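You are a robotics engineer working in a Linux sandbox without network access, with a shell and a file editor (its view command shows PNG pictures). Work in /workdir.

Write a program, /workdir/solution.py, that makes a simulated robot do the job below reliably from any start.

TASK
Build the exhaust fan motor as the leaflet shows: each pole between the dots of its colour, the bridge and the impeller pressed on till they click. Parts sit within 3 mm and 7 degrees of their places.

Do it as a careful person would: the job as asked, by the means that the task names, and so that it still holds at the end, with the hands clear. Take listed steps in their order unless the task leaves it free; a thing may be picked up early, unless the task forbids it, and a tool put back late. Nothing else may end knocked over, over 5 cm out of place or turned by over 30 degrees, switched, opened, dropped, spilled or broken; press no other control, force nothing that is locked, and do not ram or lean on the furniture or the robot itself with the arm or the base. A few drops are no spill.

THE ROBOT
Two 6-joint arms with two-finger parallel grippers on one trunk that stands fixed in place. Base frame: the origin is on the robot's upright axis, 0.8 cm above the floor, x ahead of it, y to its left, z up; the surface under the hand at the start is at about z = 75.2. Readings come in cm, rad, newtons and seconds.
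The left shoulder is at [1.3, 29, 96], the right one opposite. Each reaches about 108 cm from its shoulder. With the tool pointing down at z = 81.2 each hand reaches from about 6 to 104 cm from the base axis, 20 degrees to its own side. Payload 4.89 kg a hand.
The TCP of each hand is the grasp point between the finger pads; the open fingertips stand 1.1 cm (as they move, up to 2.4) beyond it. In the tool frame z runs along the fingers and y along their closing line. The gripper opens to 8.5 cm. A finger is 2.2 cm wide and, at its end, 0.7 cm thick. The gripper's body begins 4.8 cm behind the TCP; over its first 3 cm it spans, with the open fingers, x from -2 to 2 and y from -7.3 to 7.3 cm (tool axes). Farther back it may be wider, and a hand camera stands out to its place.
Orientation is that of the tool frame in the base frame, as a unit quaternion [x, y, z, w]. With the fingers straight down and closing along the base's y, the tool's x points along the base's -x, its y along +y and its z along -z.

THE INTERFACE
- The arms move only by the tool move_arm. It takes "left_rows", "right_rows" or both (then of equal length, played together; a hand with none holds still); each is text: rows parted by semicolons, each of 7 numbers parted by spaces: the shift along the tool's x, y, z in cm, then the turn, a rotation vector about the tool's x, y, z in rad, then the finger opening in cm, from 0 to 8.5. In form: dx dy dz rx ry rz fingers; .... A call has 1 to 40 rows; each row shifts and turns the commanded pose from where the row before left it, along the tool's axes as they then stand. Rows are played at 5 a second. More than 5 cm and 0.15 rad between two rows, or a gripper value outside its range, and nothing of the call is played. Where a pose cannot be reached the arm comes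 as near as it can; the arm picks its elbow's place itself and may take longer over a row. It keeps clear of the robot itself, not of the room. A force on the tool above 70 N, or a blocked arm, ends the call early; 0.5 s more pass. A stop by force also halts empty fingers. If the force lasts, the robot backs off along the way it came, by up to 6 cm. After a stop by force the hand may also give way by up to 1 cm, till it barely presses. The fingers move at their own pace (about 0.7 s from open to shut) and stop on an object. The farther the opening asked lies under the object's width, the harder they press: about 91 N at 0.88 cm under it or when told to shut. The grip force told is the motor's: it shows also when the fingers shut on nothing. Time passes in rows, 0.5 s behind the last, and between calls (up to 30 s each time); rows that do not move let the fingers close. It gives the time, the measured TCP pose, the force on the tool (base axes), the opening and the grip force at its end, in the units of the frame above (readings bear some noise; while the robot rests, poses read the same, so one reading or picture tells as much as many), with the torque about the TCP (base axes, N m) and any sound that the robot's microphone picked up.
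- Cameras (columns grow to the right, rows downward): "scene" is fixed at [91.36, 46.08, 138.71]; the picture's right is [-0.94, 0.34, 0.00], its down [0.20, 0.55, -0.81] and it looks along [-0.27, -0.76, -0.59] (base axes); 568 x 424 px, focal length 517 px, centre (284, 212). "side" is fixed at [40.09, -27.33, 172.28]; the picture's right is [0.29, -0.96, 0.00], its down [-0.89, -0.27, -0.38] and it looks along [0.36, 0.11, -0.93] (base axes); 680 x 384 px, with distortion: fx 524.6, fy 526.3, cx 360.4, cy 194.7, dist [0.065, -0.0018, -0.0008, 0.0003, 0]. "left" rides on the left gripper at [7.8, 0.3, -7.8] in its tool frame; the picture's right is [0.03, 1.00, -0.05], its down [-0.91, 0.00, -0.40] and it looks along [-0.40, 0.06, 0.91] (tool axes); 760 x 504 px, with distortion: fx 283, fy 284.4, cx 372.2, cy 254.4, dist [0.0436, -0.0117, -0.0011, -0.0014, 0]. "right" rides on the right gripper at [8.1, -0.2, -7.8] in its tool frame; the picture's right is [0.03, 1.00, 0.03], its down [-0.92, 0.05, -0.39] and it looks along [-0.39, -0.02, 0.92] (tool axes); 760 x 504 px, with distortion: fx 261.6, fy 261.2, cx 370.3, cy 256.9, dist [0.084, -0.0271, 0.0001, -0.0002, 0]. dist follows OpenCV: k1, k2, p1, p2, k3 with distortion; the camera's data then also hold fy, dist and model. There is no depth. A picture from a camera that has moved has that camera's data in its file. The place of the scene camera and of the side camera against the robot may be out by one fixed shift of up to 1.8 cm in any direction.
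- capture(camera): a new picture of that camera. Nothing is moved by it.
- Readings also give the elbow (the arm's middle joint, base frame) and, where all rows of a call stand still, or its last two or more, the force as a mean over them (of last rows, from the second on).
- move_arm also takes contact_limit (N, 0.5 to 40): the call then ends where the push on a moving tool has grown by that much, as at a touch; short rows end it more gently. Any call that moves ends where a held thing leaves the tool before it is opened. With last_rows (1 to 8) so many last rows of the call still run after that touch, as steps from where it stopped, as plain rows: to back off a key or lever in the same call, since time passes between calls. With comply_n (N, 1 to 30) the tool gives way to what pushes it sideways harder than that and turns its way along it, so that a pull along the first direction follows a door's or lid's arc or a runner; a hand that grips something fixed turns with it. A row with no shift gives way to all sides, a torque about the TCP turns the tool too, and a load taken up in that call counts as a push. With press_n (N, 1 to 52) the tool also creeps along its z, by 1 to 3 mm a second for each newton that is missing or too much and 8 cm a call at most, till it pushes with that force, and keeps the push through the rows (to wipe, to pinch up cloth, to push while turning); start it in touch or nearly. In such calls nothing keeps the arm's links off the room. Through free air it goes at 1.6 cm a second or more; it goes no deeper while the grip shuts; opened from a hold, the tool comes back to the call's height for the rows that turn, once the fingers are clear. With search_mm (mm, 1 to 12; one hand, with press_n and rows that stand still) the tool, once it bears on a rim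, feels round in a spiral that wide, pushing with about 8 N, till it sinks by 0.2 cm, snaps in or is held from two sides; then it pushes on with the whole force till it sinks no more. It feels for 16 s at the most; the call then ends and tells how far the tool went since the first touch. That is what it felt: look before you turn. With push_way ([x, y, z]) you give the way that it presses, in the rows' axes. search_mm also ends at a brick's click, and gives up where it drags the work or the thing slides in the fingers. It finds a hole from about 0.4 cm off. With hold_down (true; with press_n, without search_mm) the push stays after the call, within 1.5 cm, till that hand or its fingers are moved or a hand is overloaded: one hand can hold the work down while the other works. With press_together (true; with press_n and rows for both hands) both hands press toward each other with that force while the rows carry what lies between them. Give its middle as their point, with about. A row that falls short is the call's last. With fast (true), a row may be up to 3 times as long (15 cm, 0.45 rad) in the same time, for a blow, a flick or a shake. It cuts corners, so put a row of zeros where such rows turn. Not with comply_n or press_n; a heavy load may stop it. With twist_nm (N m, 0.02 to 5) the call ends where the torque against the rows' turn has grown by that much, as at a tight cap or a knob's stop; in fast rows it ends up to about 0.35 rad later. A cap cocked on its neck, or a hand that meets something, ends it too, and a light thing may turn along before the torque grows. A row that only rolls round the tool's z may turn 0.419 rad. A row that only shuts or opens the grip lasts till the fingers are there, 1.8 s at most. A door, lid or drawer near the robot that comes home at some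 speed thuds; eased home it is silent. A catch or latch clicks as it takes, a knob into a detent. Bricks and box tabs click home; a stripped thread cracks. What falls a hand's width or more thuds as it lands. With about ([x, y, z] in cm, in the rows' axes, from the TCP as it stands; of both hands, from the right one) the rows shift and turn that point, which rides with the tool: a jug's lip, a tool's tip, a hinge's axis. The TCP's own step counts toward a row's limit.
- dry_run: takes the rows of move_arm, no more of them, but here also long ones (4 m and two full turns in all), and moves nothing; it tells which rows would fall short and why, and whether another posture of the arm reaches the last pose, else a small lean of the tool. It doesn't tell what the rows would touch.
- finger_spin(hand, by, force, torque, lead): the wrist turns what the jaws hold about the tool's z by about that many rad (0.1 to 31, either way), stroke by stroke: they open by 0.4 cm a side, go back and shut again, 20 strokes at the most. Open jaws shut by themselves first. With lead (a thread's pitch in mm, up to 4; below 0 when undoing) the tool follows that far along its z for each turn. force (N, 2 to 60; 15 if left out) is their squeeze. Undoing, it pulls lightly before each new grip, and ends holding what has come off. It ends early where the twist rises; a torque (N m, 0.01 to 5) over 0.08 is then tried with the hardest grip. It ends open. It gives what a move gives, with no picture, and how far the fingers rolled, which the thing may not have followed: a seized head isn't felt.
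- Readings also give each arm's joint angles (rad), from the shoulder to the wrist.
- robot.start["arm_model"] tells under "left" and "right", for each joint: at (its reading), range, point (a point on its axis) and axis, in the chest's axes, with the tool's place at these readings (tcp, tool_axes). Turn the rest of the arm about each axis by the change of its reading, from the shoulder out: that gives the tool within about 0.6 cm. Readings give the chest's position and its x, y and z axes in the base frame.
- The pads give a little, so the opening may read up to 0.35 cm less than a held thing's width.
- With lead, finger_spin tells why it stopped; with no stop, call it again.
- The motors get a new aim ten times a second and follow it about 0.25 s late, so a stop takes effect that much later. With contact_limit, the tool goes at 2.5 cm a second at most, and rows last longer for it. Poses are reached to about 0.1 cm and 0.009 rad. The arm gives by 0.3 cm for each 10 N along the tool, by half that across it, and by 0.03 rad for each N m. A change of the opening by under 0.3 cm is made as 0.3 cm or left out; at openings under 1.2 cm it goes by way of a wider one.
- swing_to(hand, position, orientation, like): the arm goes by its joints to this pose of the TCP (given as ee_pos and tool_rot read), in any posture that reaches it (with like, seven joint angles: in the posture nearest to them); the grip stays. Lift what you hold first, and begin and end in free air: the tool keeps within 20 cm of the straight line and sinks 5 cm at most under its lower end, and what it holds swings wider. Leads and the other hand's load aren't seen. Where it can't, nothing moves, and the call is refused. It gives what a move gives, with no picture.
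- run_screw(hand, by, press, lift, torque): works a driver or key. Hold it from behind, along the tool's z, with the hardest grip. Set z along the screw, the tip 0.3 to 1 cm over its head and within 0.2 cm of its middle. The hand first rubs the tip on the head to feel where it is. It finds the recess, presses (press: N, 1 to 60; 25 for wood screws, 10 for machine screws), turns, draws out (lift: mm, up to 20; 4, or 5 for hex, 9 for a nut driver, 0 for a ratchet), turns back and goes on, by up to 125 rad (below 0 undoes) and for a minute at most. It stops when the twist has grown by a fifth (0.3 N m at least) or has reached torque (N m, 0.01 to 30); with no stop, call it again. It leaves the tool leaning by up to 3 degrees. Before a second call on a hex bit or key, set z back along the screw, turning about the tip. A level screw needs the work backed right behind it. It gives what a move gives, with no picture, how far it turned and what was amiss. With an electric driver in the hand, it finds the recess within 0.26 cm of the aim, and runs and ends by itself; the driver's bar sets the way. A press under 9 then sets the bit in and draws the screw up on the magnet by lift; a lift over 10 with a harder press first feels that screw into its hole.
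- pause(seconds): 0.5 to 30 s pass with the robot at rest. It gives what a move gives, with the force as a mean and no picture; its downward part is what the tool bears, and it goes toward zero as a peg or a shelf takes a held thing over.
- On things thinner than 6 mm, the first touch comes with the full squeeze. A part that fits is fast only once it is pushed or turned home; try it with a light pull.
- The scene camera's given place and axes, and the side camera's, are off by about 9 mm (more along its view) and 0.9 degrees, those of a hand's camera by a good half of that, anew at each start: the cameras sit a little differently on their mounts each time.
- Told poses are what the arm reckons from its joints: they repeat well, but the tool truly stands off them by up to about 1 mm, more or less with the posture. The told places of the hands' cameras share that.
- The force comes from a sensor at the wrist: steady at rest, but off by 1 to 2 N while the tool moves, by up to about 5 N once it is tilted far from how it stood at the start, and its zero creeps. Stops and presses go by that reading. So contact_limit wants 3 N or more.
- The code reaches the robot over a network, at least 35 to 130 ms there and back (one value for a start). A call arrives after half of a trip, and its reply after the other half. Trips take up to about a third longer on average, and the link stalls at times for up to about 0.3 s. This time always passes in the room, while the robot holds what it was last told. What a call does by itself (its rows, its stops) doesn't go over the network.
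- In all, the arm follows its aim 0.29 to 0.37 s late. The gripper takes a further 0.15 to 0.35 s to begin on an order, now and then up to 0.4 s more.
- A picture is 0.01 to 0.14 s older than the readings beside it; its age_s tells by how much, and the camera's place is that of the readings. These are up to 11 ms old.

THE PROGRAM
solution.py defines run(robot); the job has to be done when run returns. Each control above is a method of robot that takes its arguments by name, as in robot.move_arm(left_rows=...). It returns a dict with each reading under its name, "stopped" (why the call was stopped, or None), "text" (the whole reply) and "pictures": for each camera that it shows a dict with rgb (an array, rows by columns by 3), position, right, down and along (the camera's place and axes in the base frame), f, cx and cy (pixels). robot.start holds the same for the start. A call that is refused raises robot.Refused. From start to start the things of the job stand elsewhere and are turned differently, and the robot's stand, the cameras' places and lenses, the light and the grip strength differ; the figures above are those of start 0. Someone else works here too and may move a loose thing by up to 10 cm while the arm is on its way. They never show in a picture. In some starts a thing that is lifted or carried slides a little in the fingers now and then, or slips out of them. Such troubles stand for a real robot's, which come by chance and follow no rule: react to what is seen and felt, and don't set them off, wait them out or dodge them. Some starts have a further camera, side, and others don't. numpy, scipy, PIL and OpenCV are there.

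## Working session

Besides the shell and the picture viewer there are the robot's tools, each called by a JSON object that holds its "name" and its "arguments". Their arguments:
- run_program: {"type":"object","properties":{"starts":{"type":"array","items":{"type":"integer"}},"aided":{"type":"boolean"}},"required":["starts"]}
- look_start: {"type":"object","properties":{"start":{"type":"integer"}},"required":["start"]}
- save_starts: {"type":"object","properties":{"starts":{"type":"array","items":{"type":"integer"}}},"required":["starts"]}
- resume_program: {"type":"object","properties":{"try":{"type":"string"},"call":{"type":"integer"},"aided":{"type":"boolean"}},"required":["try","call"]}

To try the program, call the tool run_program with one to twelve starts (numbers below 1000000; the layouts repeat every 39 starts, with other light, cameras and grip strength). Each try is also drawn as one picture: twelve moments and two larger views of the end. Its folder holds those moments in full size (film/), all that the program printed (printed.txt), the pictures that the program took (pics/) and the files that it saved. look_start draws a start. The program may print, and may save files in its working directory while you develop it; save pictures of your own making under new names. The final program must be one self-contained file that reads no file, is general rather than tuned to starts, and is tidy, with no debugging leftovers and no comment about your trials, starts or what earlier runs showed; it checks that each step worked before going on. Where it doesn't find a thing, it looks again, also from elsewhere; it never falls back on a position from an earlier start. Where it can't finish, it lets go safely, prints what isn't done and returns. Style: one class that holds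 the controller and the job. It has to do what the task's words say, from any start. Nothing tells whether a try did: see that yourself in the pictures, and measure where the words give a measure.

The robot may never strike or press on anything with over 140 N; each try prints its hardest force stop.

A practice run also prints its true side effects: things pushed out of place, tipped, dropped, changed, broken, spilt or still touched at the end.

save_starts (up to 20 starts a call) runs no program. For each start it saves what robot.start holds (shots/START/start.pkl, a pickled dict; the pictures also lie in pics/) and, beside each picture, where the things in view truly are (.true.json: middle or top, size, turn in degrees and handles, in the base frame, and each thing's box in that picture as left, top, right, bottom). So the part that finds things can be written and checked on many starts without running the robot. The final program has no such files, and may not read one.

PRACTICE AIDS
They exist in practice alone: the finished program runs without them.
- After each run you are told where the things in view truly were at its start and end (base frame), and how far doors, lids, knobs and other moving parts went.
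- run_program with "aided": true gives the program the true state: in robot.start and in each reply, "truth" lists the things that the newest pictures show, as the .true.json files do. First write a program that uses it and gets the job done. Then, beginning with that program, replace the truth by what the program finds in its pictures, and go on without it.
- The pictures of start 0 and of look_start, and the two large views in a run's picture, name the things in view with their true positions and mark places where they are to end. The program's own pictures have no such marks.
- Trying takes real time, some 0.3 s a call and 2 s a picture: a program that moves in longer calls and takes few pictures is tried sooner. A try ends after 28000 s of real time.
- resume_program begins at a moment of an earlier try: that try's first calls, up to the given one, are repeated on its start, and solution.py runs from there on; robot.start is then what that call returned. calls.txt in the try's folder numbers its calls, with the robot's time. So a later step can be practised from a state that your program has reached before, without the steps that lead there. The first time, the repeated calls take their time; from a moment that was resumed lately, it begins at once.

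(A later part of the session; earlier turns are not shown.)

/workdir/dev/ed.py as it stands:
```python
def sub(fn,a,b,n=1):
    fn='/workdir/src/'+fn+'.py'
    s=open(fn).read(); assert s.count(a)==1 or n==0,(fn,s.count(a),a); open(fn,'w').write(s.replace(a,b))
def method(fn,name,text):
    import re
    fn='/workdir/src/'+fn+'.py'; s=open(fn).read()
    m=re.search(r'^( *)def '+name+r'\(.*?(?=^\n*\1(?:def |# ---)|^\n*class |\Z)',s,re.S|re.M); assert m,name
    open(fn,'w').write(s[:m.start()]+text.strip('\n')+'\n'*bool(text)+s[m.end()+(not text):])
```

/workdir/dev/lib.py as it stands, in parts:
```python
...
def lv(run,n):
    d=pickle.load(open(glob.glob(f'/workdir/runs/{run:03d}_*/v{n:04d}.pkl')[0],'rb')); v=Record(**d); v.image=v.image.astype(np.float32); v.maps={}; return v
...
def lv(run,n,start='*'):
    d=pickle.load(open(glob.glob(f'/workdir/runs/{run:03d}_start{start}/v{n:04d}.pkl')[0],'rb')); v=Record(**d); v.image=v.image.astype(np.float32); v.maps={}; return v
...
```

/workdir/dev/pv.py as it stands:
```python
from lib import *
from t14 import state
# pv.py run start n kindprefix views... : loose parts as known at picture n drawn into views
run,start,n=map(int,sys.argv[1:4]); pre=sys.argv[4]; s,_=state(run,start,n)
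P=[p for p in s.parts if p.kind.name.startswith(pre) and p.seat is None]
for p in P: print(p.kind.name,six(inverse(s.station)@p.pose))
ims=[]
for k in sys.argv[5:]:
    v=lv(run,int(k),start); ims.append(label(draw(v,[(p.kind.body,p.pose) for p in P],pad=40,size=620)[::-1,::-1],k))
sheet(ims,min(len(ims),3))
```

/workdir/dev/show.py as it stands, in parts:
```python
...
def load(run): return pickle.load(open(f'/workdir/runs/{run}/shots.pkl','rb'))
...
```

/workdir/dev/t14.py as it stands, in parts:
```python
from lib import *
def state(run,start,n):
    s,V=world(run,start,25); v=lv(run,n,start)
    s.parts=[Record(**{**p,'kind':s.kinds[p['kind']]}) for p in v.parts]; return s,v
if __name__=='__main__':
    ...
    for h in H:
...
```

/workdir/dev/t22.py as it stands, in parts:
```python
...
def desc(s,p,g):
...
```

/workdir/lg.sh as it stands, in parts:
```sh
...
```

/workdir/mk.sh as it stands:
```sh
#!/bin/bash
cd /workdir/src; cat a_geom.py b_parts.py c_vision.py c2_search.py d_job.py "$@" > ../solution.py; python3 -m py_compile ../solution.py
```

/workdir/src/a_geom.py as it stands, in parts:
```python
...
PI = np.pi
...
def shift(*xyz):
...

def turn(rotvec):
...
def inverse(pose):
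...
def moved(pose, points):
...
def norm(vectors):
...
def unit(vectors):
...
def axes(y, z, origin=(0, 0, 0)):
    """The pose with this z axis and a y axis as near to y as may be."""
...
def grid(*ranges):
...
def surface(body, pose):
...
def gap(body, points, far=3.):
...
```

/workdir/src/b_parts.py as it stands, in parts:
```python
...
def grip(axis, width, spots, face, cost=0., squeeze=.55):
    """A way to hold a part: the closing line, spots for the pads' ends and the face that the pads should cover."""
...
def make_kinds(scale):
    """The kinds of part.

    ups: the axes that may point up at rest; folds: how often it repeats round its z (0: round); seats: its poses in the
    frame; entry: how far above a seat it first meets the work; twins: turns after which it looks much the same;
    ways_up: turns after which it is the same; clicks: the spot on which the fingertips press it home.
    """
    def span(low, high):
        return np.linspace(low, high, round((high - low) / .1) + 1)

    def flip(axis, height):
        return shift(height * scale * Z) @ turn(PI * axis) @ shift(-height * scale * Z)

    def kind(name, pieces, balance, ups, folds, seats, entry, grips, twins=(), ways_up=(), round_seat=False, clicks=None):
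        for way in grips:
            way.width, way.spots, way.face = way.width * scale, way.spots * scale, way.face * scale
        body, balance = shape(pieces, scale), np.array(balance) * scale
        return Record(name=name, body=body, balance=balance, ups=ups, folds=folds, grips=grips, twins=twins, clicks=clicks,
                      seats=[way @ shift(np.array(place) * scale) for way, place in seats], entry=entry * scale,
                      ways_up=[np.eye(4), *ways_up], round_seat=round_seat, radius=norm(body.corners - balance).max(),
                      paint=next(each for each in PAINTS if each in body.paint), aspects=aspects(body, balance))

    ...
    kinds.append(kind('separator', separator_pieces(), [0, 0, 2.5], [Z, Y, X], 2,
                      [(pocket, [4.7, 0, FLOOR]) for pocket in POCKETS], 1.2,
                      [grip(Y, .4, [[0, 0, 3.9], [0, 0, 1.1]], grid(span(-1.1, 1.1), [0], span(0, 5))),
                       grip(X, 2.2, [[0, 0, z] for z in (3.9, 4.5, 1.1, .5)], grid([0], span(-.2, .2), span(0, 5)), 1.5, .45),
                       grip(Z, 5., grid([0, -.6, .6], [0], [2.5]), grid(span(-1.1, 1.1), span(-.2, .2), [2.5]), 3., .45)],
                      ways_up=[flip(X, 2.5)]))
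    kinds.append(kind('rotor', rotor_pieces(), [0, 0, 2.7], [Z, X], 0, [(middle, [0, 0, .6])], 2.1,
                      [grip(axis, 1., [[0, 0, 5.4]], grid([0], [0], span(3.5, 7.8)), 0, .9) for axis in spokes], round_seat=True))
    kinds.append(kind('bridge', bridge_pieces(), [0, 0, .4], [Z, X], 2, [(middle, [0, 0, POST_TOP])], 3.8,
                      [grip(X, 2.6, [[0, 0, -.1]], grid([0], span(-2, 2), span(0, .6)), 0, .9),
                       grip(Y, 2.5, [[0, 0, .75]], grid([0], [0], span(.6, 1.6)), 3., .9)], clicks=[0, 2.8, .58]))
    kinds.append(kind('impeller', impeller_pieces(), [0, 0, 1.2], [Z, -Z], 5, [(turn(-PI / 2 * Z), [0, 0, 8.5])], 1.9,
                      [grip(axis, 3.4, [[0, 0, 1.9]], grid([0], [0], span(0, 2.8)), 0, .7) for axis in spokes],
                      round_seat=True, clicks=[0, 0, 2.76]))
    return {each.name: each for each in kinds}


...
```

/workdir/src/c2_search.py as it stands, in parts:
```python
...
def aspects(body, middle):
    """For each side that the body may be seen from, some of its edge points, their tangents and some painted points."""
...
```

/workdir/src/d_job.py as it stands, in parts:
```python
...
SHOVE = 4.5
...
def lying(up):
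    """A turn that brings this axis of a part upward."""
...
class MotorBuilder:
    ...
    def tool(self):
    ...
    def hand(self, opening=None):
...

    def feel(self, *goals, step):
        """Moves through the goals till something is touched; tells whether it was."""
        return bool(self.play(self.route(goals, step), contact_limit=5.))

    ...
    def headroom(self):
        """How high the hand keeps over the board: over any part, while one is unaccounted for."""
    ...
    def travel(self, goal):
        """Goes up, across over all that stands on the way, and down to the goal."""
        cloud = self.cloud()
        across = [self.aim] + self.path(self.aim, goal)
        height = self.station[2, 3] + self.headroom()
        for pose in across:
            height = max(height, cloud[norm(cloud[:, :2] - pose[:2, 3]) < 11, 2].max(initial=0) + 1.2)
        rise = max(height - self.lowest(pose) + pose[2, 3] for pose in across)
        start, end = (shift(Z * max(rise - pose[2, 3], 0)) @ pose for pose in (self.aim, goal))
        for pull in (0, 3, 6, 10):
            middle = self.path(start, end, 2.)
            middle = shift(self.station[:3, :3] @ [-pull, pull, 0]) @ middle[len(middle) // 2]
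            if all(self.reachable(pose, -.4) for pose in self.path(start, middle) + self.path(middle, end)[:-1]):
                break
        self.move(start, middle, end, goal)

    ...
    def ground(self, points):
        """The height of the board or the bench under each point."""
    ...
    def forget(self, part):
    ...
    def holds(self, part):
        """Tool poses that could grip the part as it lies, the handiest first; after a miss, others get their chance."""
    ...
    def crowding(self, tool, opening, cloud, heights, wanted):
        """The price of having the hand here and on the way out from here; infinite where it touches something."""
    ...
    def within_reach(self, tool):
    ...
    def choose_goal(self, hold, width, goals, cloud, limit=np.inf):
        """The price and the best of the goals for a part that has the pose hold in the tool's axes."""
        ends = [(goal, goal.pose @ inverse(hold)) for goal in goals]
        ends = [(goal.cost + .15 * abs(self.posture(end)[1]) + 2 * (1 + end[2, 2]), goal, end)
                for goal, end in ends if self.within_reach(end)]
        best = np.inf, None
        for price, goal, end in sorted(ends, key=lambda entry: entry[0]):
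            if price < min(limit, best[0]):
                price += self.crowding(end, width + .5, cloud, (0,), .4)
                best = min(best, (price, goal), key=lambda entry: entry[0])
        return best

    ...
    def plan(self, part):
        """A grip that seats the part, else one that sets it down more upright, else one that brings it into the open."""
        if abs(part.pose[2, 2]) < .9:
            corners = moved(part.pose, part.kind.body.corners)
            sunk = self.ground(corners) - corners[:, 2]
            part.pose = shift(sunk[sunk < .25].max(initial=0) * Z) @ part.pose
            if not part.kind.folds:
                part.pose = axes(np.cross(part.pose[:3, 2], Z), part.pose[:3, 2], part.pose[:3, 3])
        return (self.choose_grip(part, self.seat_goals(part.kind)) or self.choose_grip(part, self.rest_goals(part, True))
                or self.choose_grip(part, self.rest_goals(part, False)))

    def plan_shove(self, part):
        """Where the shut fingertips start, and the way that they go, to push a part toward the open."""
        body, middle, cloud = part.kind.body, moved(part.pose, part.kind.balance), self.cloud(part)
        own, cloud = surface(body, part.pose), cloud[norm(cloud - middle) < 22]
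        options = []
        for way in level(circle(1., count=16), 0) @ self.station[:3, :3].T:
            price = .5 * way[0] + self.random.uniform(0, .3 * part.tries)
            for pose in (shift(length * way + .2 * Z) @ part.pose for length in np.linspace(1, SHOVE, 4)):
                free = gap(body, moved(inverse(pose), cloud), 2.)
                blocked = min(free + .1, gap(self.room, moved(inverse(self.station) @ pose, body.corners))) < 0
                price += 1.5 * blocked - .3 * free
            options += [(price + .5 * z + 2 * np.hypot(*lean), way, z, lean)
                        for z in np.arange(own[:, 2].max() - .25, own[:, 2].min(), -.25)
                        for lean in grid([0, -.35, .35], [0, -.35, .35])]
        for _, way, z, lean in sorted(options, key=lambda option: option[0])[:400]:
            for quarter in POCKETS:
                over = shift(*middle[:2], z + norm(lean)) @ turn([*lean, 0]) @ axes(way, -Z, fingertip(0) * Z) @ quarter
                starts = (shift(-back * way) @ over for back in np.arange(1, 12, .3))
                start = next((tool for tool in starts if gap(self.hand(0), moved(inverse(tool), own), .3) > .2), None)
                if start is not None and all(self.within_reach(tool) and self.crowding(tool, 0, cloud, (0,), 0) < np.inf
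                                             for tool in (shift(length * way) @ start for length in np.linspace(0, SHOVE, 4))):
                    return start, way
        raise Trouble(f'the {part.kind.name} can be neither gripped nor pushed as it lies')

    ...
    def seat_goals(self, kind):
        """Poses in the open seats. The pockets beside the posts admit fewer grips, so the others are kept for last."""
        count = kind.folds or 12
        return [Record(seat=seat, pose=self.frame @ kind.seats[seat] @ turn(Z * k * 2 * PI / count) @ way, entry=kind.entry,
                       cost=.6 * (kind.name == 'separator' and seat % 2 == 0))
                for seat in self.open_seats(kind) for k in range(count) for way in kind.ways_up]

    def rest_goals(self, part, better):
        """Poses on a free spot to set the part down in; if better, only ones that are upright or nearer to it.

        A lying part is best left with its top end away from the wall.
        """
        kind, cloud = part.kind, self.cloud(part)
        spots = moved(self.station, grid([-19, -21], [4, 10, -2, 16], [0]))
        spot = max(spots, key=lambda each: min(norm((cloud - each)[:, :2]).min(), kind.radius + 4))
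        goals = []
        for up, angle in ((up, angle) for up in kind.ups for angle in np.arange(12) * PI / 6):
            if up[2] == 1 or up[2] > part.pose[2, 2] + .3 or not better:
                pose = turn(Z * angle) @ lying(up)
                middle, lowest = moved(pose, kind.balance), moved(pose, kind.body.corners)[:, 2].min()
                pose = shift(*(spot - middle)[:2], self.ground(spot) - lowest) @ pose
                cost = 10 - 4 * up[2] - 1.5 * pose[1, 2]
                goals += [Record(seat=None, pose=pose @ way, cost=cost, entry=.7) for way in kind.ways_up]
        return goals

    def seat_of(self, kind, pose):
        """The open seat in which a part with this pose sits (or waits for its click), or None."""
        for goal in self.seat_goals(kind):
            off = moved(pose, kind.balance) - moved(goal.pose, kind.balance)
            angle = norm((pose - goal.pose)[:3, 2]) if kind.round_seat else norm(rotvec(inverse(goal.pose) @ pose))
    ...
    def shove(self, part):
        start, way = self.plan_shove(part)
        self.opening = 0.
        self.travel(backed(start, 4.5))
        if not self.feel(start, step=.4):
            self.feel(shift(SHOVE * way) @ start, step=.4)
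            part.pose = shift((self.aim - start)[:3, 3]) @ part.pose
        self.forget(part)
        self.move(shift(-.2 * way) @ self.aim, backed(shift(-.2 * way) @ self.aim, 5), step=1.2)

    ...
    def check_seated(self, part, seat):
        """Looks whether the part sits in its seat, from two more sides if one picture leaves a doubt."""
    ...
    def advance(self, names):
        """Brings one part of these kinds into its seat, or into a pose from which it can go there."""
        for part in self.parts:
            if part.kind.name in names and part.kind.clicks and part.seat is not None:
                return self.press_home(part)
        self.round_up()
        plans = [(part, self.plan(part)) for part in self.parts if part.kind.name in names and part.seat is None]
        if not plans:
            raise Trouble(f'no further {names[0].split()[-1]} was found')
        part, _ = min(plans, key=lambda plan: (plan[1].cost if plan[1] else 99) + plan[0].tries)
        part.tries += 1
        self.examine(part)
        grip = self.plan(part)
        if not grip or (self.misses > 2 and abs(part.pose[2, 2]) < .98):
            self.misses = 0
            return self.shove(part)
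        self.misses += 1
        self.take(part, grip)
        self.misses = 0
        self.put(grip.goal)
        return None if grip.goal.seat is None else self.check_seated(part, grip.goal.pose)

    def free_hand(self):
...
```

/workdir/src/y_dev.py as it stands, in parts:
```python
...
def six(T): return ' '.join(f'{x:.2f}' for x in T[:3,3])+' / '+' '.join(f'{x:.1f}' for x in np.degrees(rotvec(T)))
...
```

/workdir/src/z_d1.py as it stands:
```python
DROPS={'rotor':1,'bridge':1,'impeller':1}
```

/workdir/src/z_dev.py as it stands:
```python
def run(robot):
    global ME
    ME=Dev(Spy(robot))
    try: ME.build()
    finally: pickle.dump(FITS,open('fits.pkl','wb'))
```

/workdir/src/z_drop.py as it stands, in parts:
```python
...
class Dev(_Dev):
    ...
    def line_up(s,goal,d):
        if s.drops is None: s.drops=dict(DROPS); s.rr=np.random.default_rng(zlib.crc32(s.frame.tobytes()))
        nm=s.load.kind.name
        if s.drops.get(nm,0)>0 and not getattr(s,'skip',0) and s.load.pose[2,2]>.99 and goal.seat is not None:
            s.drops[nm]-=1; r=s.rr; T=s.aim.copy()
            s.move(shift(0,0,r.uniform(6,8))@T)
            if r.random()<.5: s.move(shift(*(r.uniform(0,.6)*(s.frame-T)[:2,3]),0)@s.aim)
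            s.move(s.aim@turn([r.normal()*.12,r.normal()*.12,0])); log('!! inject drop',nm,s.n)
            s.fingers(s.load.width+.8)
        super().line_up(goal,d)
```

```bash
cd /workdir && ./lg.sh 15 1 205 209 | cut -c1-170; ./lg.sh 15 1 301 305| cut -c1-170; ./lg.sh 15 1 108 119| cut -c1-170; cd dev; python3 pv.py 15 1 204 bri 202 204
```

```text
  #206 t1393.5 feel at [91.9, -27.53, 80.27] off 0.09 F [0.5, -0.1, 0.2] g 0.0 57.8 []
  #207 t1395.1 feel at [92.34, -28.48, 80.33] off 0 F [0.0, 0.0, -0.2] g 0.0 57.9 ["stopped in row 6 : CONTACT"]
  #302 t1642.9 feel at [95.91, -38.83, 80.32] off 0.03 F [0.8, -0.6, 2.0] g 0.0 62.3 []
  #303 t1644.0 feel at [95.82, -38.72, 80.33] off 0 F [-1.4, 2.5, 3.0] g 0.0 57.7 ["stopped in row 3 : CONTACT"]
   fit take separator [109] d 0.02 -0.04 0 / -0.1 0 -0.7 share 0.62
  #110 t1182.2 feel at [62.45, -27.6, 82.45] off 0.07 F [0.0, -0.7, 0.1] g 1.64 0.0 []
  held 0.4 67.3
   fit measure_hold separator [114] d 0.01 0.02 0.01 / -0.1 0 -0.3 share 0.82
   fit follow_frame frame [114] d -0.01 -0.01 -0.01 / 0 0.0 0 share 0.89
  #116 t1195.0 feel at [85.95, -31.93, 84.54] off 0 F [0.5, -0.7, 1.1] g 0.4 66.6 ["stopped in row 15 : CONTACT"]
   err 0.06 0.05 -0.06 / 0.2 0.1 0.1
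   fit check_seated separator [119] d -0.02 0.01 -0.01 / 0.3 -0.1 4.1 share 0.39
   fit check_seated separator [119] d -0.02 -0.03 -0.01 / 0.1 -0.3 4.1 share 0.40
bridge [12.682 -0.609  1.57  -3.124  0.32   0.014]
```

View /workdir/pics/m.png

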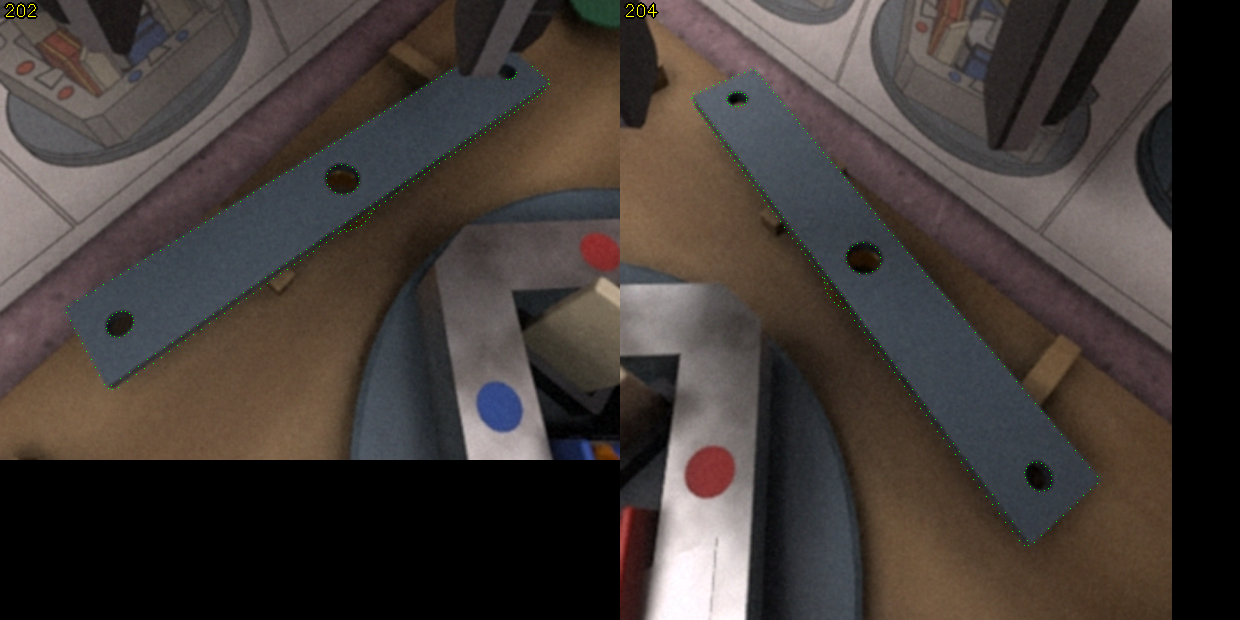

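```bash
cd /workdir/dev && python3 - <<'EOF'
from ed import *
sub('b_parts',"""[0, 0, .4], [Z, X], 2,""","""[0, 0, .4], [Z, X, -Z], 2,""")
sub('b_parts',"""                       grip(Y, 2.5, [[0, 0, .75]], grid([0], [0], span(.6, 1.6)), 3., .9)], clicks=[0, 2.8, .58]))""",
"""                       grip(Y, 2.5, [[0, 0, .75]], grid([0], [0], span(.6, 1.6)), 3., .9),
                       grip(X, 2.6, grid([0], [-6.8, 6.8], [.3]), grid([0], span(-8.8, 8.8), span(0, .6)), 6., .9)],
                      clicks=[0, 2.8, .58], slants=[unit(Y * 3 + Z)]))""")
sub('b_parts',"""twins=(), ways_up=(), round_seat=False, clicks=None):""","""twins=(), ways_up=(), slants=(), round_seat=False,
             clicks=None):""")
sub('b_parts',"""aspects=aspects(body, balance))""","""aspects=aspects(body, balance), slants=slants)""")
sub('b_parts',"""clicks: the spot on which the fingertips press it home.""","""clicks: the spot on which the fingertips press it home;
    slants: directions that may point up when it is let go, for it to lie down right side up.""")
method('d_job','rest_goals','''
    def rest_goals(self, part, better):
        """Poses on a free spot to set the part down in; if better, only ones that are upright or nearer to it.

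        A lying part is best left with its top end away from the wall. One that is let go aslant is held by its upper end.
        """
        kind, cloud = part.kind, self.cloud(part)
        spots = moved(self.station, grid([-19, -21], [4, 10, -2, 16], [0]))
        spot = max(spots, key=lambda each: min(norm((cloud - each)[:, :2]).min(), kind.radius + 4))
        in_the_open = norm((spots - part.pose[:3, 3])[:, :2]).min() < 4
        goals = []
        for up in [*kind.ups, *(kind.slants if better and in_the_open else ())]:
            aslant = np.abs(up).max() < 1
            for angle in np.arange(12) * PI / 6 if up[2] == 1 or up[2] > part.pose[2, 2] + .4 or not better else ():
                pose = turn(Z * angle) @ lying(up)
                middle, heights = moved(pose, kind.balance), moved(pose, kind.body.corners)[:, 2]
                pose = shift(*(spot - middle)[:2], self.ground(spot) - heights.min()) @ pose
                cost = 10 - 4 * up[2] - 1.5 * pose[1, 2] + 9 * aslant * max(-pose[0, 2], 0)
                above = aslant * (self.ground(spot) + np.ptp(heights) - 2.5)
                goals += [Record(seat=None, pose=pose @ way, cost=cost, entry=.7, above=above) for way in kind.ways_up]
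        return goals
''')
sub('d_job',"cost=.6 * (kind.name == 'separator' and seat % 2 == 0))","above=0., cost=.6 * (kind.name == 'separator' and seat % 2 == 0))")
sub('d_job',"for goal, end in ends if self.within_reach(end)]","for goal, end in ends if end[2, 3] > goal.above and self.within_reach(end)]")
sub('d_job',"""        return None if grip.goal.seat is None else self.check_seated(part, grip.goal.pose)
""","""        if grip.goal.above:
            self.forget(part)
        return None if grip.goal.seat is None else self.check_seated(part, grip.goal.pose)
""")
sub('d_job',"""        height = self.station[2, 3] + self.headroom()
        for pose in across:
            height = max(height, cloud[norm(cloud[:, :2] - pose[:2, 3]) < 11, 2].max(initial=0) + 1.2)
""","""        height = self.station[2, 3] + self.headroom()
        radius = max(11, norm(moved(self.load.hold, self.load.kind.body.corners)).max() + 1.5 if self.load else 0)
        for pose in across:
            height = max(height, cloud[norm(cloud[:, :2] - pose[:2, 3]) < radius, 2].max(initial=0) + 1.2)
""")
sub('d_job',"""def feel(self, *goals, step):""","""def feel(self, *goals, step, limit=5.):""")
sub('d_job',"""contact_limit=5.))""","""contact_limit=limit))""")
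sub('d_job',"""self.feel(shift(SHOVE * way) @ start, step=.4)""","""self.feel(shift(SHOVE * way) @ start, step=.4, limit=9.)""")
sub('d_job',"""self.crowding(tool, 0, cloud, (0,), 0) < np.inf""","""not self.crowding(tool, 0, cloud, (0,), .2)""")
EOF
cat > t24.py <<'EOF'
from t22 import *
s,v=state(14,1,297); v=lv(15,204,1); s.parts=[Record(**{**p,'kind':s.kinds[p['kind']]}) for p in v.parts]
p=[p for p in s.parts if p.kind.name=='bridge'][0]
def chain(p):
    for i in range(3):
        t=time.time(); g=s.plan(p); print('  ',six(inverse(s.station)@p.pose),desc(s,p,g),f'{time.time()-t:.1f}s', g and g.goal.pose[:3,2])
        if not g or g.goal.seat is not None or g.goal.above: break
        p.pose=g.goal.pose
chain(p)
for up,x,z in ((X,13.7,2.1),(-X,13.7,2.1),(X,10.6,1.3),(-X,10.6,1.3),(Z,10.5,0),(Z,17,-.9)):
    p.pose=s.station@shift(x,-2,z)@lying(up); print(up,x); chain(p)
EOF
python3 t24.py
```

```text
   [12.684 -0.621  1.556 -3.124  0.321  0.014] seat None c15.3 w2.60 o3.8 tip[-0.   0.   0.2] t1/0 up[ 0.  0. -1.] 5.4s [ 0.  0. -1.]
   [-19.     16.      0.651   2.235  -2.207   0.   ] seat None c15.0 w2.60 o3.8 tip[0.  0.  0.2] t0/0 up[ 0.  0. -1.] 4.5s [ 0.  0. -1.]
   [-19.     16.      0.651   2.235  -2.207   0.   ] seat None c15.0 w2.60 o3.8 tip[0.  0.  0.2] t0/0 up[ 0.  0. -1.] 4.5s [ 0.  0. -1.]
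[1. 0. 0.] 13.7
   [13.7   -2.     2.1    0.    -1.571 -0.   ] None 0.2s None
[-1. -0. -0.] 13.7
   [13.7   -2.     2.1   -0.     1.571 -0.   ] None 0.1s None
[1. 0. 0.] 10.6
   [10.6   -2.     1.3    0.    -1.571 -0.   ] None 0.2s None
[-1. -0. -0.] 10.6
   [10.6   -2.     1.3   -0.     1.571 -0.   ] None 0.1s None
[0. 0. 1.] 10.5
   [10.5 -2.   0.   0.   0.   0. ] seat 0 c5.2 w2.50 o3.7 tip[0.4 0.  0.8] t0/0 up[0. 0. 1.] 1.1s [-0.001 -0.002  1.   ]
[0. 0. 1.] 17
   [17.  -2.  -0.9  0.   0.   0. ] seat 0 c6.4 w2.50 o3.7 tip[-0.  0.  1.] t8/8 up[0. 0. 1.] 0.2s [-0.001 -0.002  1.   ]
```

```bash
cd /workdir/dev && python3 - <<'EOF'
from ed import *
sub('b_parts',"""                       grip(X, 2.6, grid([0], [-6.8, 6.8]""","""                       grip(Z, .6, grid([-.3, .3], [-2.8, 2.8], [.3]), grid(span(-1.3, 1.3), span(-5, 5), [.3]), 3.),
                       grip(X, 2.6, grid([0], [-6.8, 6.8]""")
sub('b_parts',"slants=[unit(Y * 3 + Z)]","slants=unit(np.array([[0, 3, 1], [1.2, 0, 1], [0, -3, 1], [-1.2, 0, 1]]))")
EOF
cat >> t24.py <<'EOF'
for yaw in (0,.5,1,1.57):
  p.pose=s.station@shift(-19,10,.65)@turn(Z*yaw)@lying(-Z); own=surface(p.kind.body,p.pose); cloud=s.cloud(p); G=s.rest_goals(p,True); c=[0]*5
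  for h in s.holds(p):
    if h.way.cost==6 and h.tool[2,2]>-.6:
        if not s.within_reach(h.tool): c[0]+=1
        elif gap(s.hand(h.way.width+.3),moved(inverse(h.tool),own),.2)<.08: c[1]+=1
        elif s.crowding(h.tool,h.way.width+.6,cloud,(0,1.5),.6)==np.inf: c[2]+=1
        elif s.choose_goal(inverse(h.tool)@p.pose,2.6,G,cloud)[1] is None: c[3]+=1
        else: c[4]+=1
  print(yaw,c)
EOF
python3 t24.py
```

```text
   [12.684 -0.621  1.556 -3.124  0.321  0.014] seat None c15.3 w2.60 o3.8 tip[-0.   0.   0.2] t1/0 up[ 0.  0. -1.] 5.4s [ 0.  0. -1.]
   [-19.     16.      0.651   2.235  -2.207   0.   ] seat None c15.0 w2.60 o3.8 tip[0.  0.  0.2] t0/0 up[ 0.  0. -1.] 4.7s [ 0.  0. -1.]
   [-19.     16.      0.651   2.235  -2.207   0.   ] seat None c15.0 w2.60 o3.8 tip[0.  0.  0.2] t0/0 up[ 0.  0. -1.] 4.7s [ 0.  0. -1.]
[1. 0. 0.] 13.7
   [13.7   -2.     2.1    0.    -1.571 -0.   ] seat None c12.4 w0.60 o1.8 tip[-0.3  2.8  0.3] t0/0 up[1. 0. 0.] 9.1s [0. 1. 0.]
   [-18.995  15.6     0.39   -1.2    -1.215  -1.2  ] seat 0 c9.3 w2.50 o3.7 tip[-0.4 -0.   1.5] t45/45 up[-0. -0.  1.] 1.8s [-0.001 -0.002  1.   ]
[-1. -0. -0.] 13.7
   [13.7   -2.     2.1   -0.     1.571 -0.   ] None 6.7s None
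[1. 0. 0.] 10.6
   [10.6   -2.     1.3    0.    -1.571 -0.   ] seat None c12.5 w0.60 o1.8 tip[ 0.4 -2.8  0.3] t0/0 up[1. 0. 0.] 10.1s [0. 1. 0.]
   [-18.995  15.6     0.39   -1.2    -1.215  -1.2  ] seat 0 c9.3 w2.50 o3.7 tip[-0.4 -0.   1.5] t45/45 up[-0. -0.  1.] 1.8s [-0.001 -0.002  1.   ]
[-1. -0. -0.] 10.6
   [10.6   -2.     1.3   -0.     1.571 -0.   ] None 10.8s None
[0. 0. 1.] 10.5
   [10.5 -2.   0.   0.   0.   0. ] seat 0 c5.2 w2.50 o3.7 tip[0.4 0.  0.8] t0/0 up[0. 0. 1.] 1.1s [-0.001 -0.002  1.   ]
[0. 0. 1.] 17
   [17.  -2.  -0.9  0.   0.   0. ] seat 0 c6.4 w2.50 o3.7 tip[-0.  0.  1.] t8/8 up[0. 0. 1.] 0.2s [-0.001 -0.002  1.   ]
0 [48, 48, 24, 48, 24]
0.5 [48, 48, 24, 48, 24]
1 [45, 27, 48, 48, 24]
1.57 [130, 10, 28, 24, 0]
```

```bash
cd /workdir/dev && python3 - <<'EOF'
from ed import *
sub('b_parts',"slants=unit(np.array([[0, 3, 1], [1.2, 0, 1], [0, -3, 1], [-1.2, 0, 1]]))","slants=unit(grid([0], [3, -3], [1]))")
sub('d_job',"""+ 9 * aslant * max(-pose[0, 2], 0)
""","""+ 9 * aslant * max(-pose[0, 2], 0) + (up[2] < 0) * abs(pose[0, 1])
                cost += self.random.uniform(0, 3) * (in_the_open and not better)
""")
sub('d_job',"""                part.pose = axes(np.cross(part.pose[:3, 2], Z), part.pose[:3, 2], part.pose[:3, 3])
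""","""                part.pose = axes(np.cross(part.pose[:3, 2], Z), part.pose[:3, 2], part.pose[:3, 3])
            elif part.kind.folds == 2 and part.pose[2, 0] < 0:
                part.pose = part.pose @ turn(PI * Z)
""")
EOF
python3 t24.py | head -9; cd ..; echo "DROPS={'impeller':1}" > src/z_d1.py && ./mk.sh y_dev.py z_drop.py z_d1.py z_dev.py; grep -n -A3 '^47[5-9] ' runs/015_start1/calls.txt | head -8
```

```text
   [12.684 -0.621  1.556 -3.124  0.321  0.014] seat None c15.5 w2.60 o3.8 tip[-0.   0.   0.2] t1/0 up[ 0.  0. -1.] 5.5s [ 0.  0. -1.]
   [-19.     16.      0.651   3.142   0.02    0.   ] seat None c17.3 w2.60 o3.8 tip[ 0.  -6.8  0.3] t54/54 up[ 0.  -0.9  0.3] 4.5s [0.    0.949 0.316]
[1. 0. 0.] 13.7
   [13.7   -2.     2.1    0.    -1.571 -0.   ] seat None c12.4 w0.60 o1.8 tip[-0.3  2.8  0.3] t0/0 up[1. 0. 0.] 9.5s [0. 1. 0.]
   [-18.995  15.6     0.39   -1.2    -1.215  -1.2  ] seat 0 c9.3 w2.50 o3.7 tip[-0.4 -0.   1.5] t45/45 up[-0. -0.  1.] 1.8s [-0.001 -0.002  1.   ]
[-1. -0. -0.] 13.7
   [13.7   -2.     2.1    2.221  0.     2.221] seat None c12.4 w0.60 o1.8 tip[-0.3  2.8  0.3] t0/0 up[1. 0. 0.] 8.1s [0. 1. 0.]
   [-18.995  15.6     0.39   -1.2    -1.215  -1.2  ] seat 0 c9.3 w2.50 o3.7 tip[-0.4 -0.   1.5] t45/45 up[-0. -0.  1.] 1.8s [-0.001 -0.002  1.   ]
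[1. 0. 0.] 10.6
475:475 1321.5 s move_arm
476:476 1323.0 s move_arm
477:477 1324.5 s move_arm
478:478 1330.0 s move_arm
479:479 1330.1 s capture
480-480 1334.0 s move_arm
481-481 1334.1 s capture
482-482 1337.6 s move_arm
```

{"name": "resume_program", "arguments": {"try": "015_start1", "call": 478, "aided": true}}

```text
start 1: the program ran to its end; ended at 1698 s after 146 calls; force stops 0; side effects: none; picture: runs/016_start1/film.png
truly, at the start (base frame, cm): red wound pole middle [74.8, -19.2, 79.2], turned 117.0 degrees; fibre separator middle [92.5, -8.5, 79.7], turned -178.0 degrees; blue wound pole middle [85.1, -18.4, 79.2], turned 54.0 degrees; fibre separator middle [91.1, -12.2, 79.7], turned -163.0 degrees; red wound pole middle [85.0, -10.4, 79.2], turned -132.0 degrees; fibre separator middle [92.1, -15.3, 79.7], turned -178.0 degrees; blue wound pole middle [76.7, -12.2, 79.2], turned 67.0 degrees; fibre separator middle [93.4, -19.5, 79.7], turned -170.0 degrees; cage rotor middle [69.7, -48.2, 81.1], turned 29.0 degrees; bearing bridge middle [94.8, -34.0, 78.8], turned -91.0 degrees; green impeller middle [87.5, -49.7, 78.7], turned 179.0 degrees; motor frame middle [81.3, -31.8, 81.0], turned -91.0 degrees; exhaust fan board middle [84.5, -31.9, 77.4], turned -91.0 degrees
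truly, at the end (base frame, cm): red wound pole middle [78.4, -28.9, 80.4], turned 134.0 degrees; fibre separator middle [81.3, -27.1, 80.9], turned 90.0 degrees; blue wound pole middle [78.3, -34.7, 80.4], turned -136.0 degrees; red wound pole middle [84.2, -34.8, 80.4], turned -46.0 degrees; fibre separator middle [76.5, -31.8, 80.9], turned -1.0 degrees; blue wound pole middle [84.3, -28.9, 80.4], turned 44.0 degrees; fibre separator middle [81.2, -36.5, 80.9], turned -90.0 degrees; cage rotor middle [81.2, -31.8, 82.6], turned 85.0 degrees; bearing bridge middle [81.3, -31.8, 84.6], turned -91.0 degrees; green impeller middle [81.2, -32.0, 87.2], turned -90.0 degrees; motor frame middle [81.3, -31.8, 81.0], turned -91.0 degrees; exhaust fan board middle [84.5, -31.9, 77.4], turned -91.0 degrees; right pause button middle [76.2, -1.0, 77.3], slid to -0.0 (shut 0.0, open 0.4); right emergency stop head middle [79.2, 1.9, 78.7], turned to -0.0 degrees (shut 0.0, open 45.0); right emergency stop middle [79.2, 1.9, 78.2], slid to -0.0 (shut 0.0, open 0.5); right start button middle [76.8, 4.8, 77.3], slid to -0.0 (shut 0.0, open 0.4)
truly, parts that move: right emergency stop head turns from 0 (shut) to 45 (open) degrees: -0 at the start, -0 to -0 on the way, -0 at the end; right pause button slides from 0 (shut) to 4 (open) mm: -0 at the start, -0 to -0 on the way, -0 at the end; right start button slides from 0 (shut) to 4 (open) mm: -0 at the start, -0 to -0 on the way, -0 at the end; right emergency stop slides from 0 (shut) to 5 (open) mm: -0 at the start, -0 to -0 on the way, -0 at the end
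Setback: no further rotor was found.
  at call 39
Setback: the impeller slipped out of the fingers.
  at call 117
The motor is built.
```

```bash
cd /workdir && ./sm.sh 16 1 | grep -v examine | cut -c1-190 | head -60
```

```text
   find red pole in 12: 2.70 -2.58 1.19 / 0.3 -0.3 -44.9 merit 0.60 18s
   find rotor in 12: -0.02 0 0.57 / 0.1 0.1 0.0 merit 0.52 17s
   find rotor in 6: -0.04 0.01 0.63 / 0 0.3 0.0 merit 0.59 5s
!! SETBACK 39 no further rotor was found
== take bridge #47 from 12.71 -0.64 1.57 / 178.9 -18.4 0.9 seat None c15.7 w2.61 o3.2 tip[ 0.  -0.   0.2] t1/0 r-1.4/-1.4
== take bridge #62 from -18.96 16.05 0.68 / 180.0 1.0 0.1 seat None c17.3 w2.61 o3.8 tip[ 0.  -6.8  0.3] t54/54 r-0.7/-1.9
   find bridge in 3: -18.95 10.06 -0.91 / -0.4 0.4 -179.4 merit 0.82 1s
  #103 t1606.2 {'press_n': 25} at [81.27, -29.0, 86.72] off 0 F [-6.4, -1.0, 24.4] g 0.0 62.3 ['heard: snap']
!! inject drop impeller 116
!! SETBACK 117 the impeller slipped out of the fingers
   find impeller in 3: 6.81 -19.27 0.02 / 0.2 0.2 28.5 merit 0.87 1s
  #141 t1688.5 {'press_n': 9} at [80.48, -31.88, 89.43] off 0 F [0.2, -0.3, 8.8] g 3.37 41.9 ['heard: snap']
```

```bash
cd /workdir && python3 - <<'EOF'
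s=open('src/z_drop.py').read()
s=s.replace("r.uniform(6,8))@T)","r.uniform(6,8)+3.5*(nm in('bridge','impeller'))+(nm=='rotor'))@T)").replace("r.uniform(0,.6)","r.uniform(0,1)").replace("r.normal()*.12,r.normal()*.12","r.normal()*.08,r.normal()*.08")
open('src/z_drop.py','w').write(s)
EOF
echo "DROPS={'red pole':1,'blue pole':1,'separator':2,'rotor':1,'bridge':1,'impeller':1}" > src/z_d1.py && ./mk.sh y_dev.py z_drop.py z_d1.py z_dev.py
```

```text
(no output)
```

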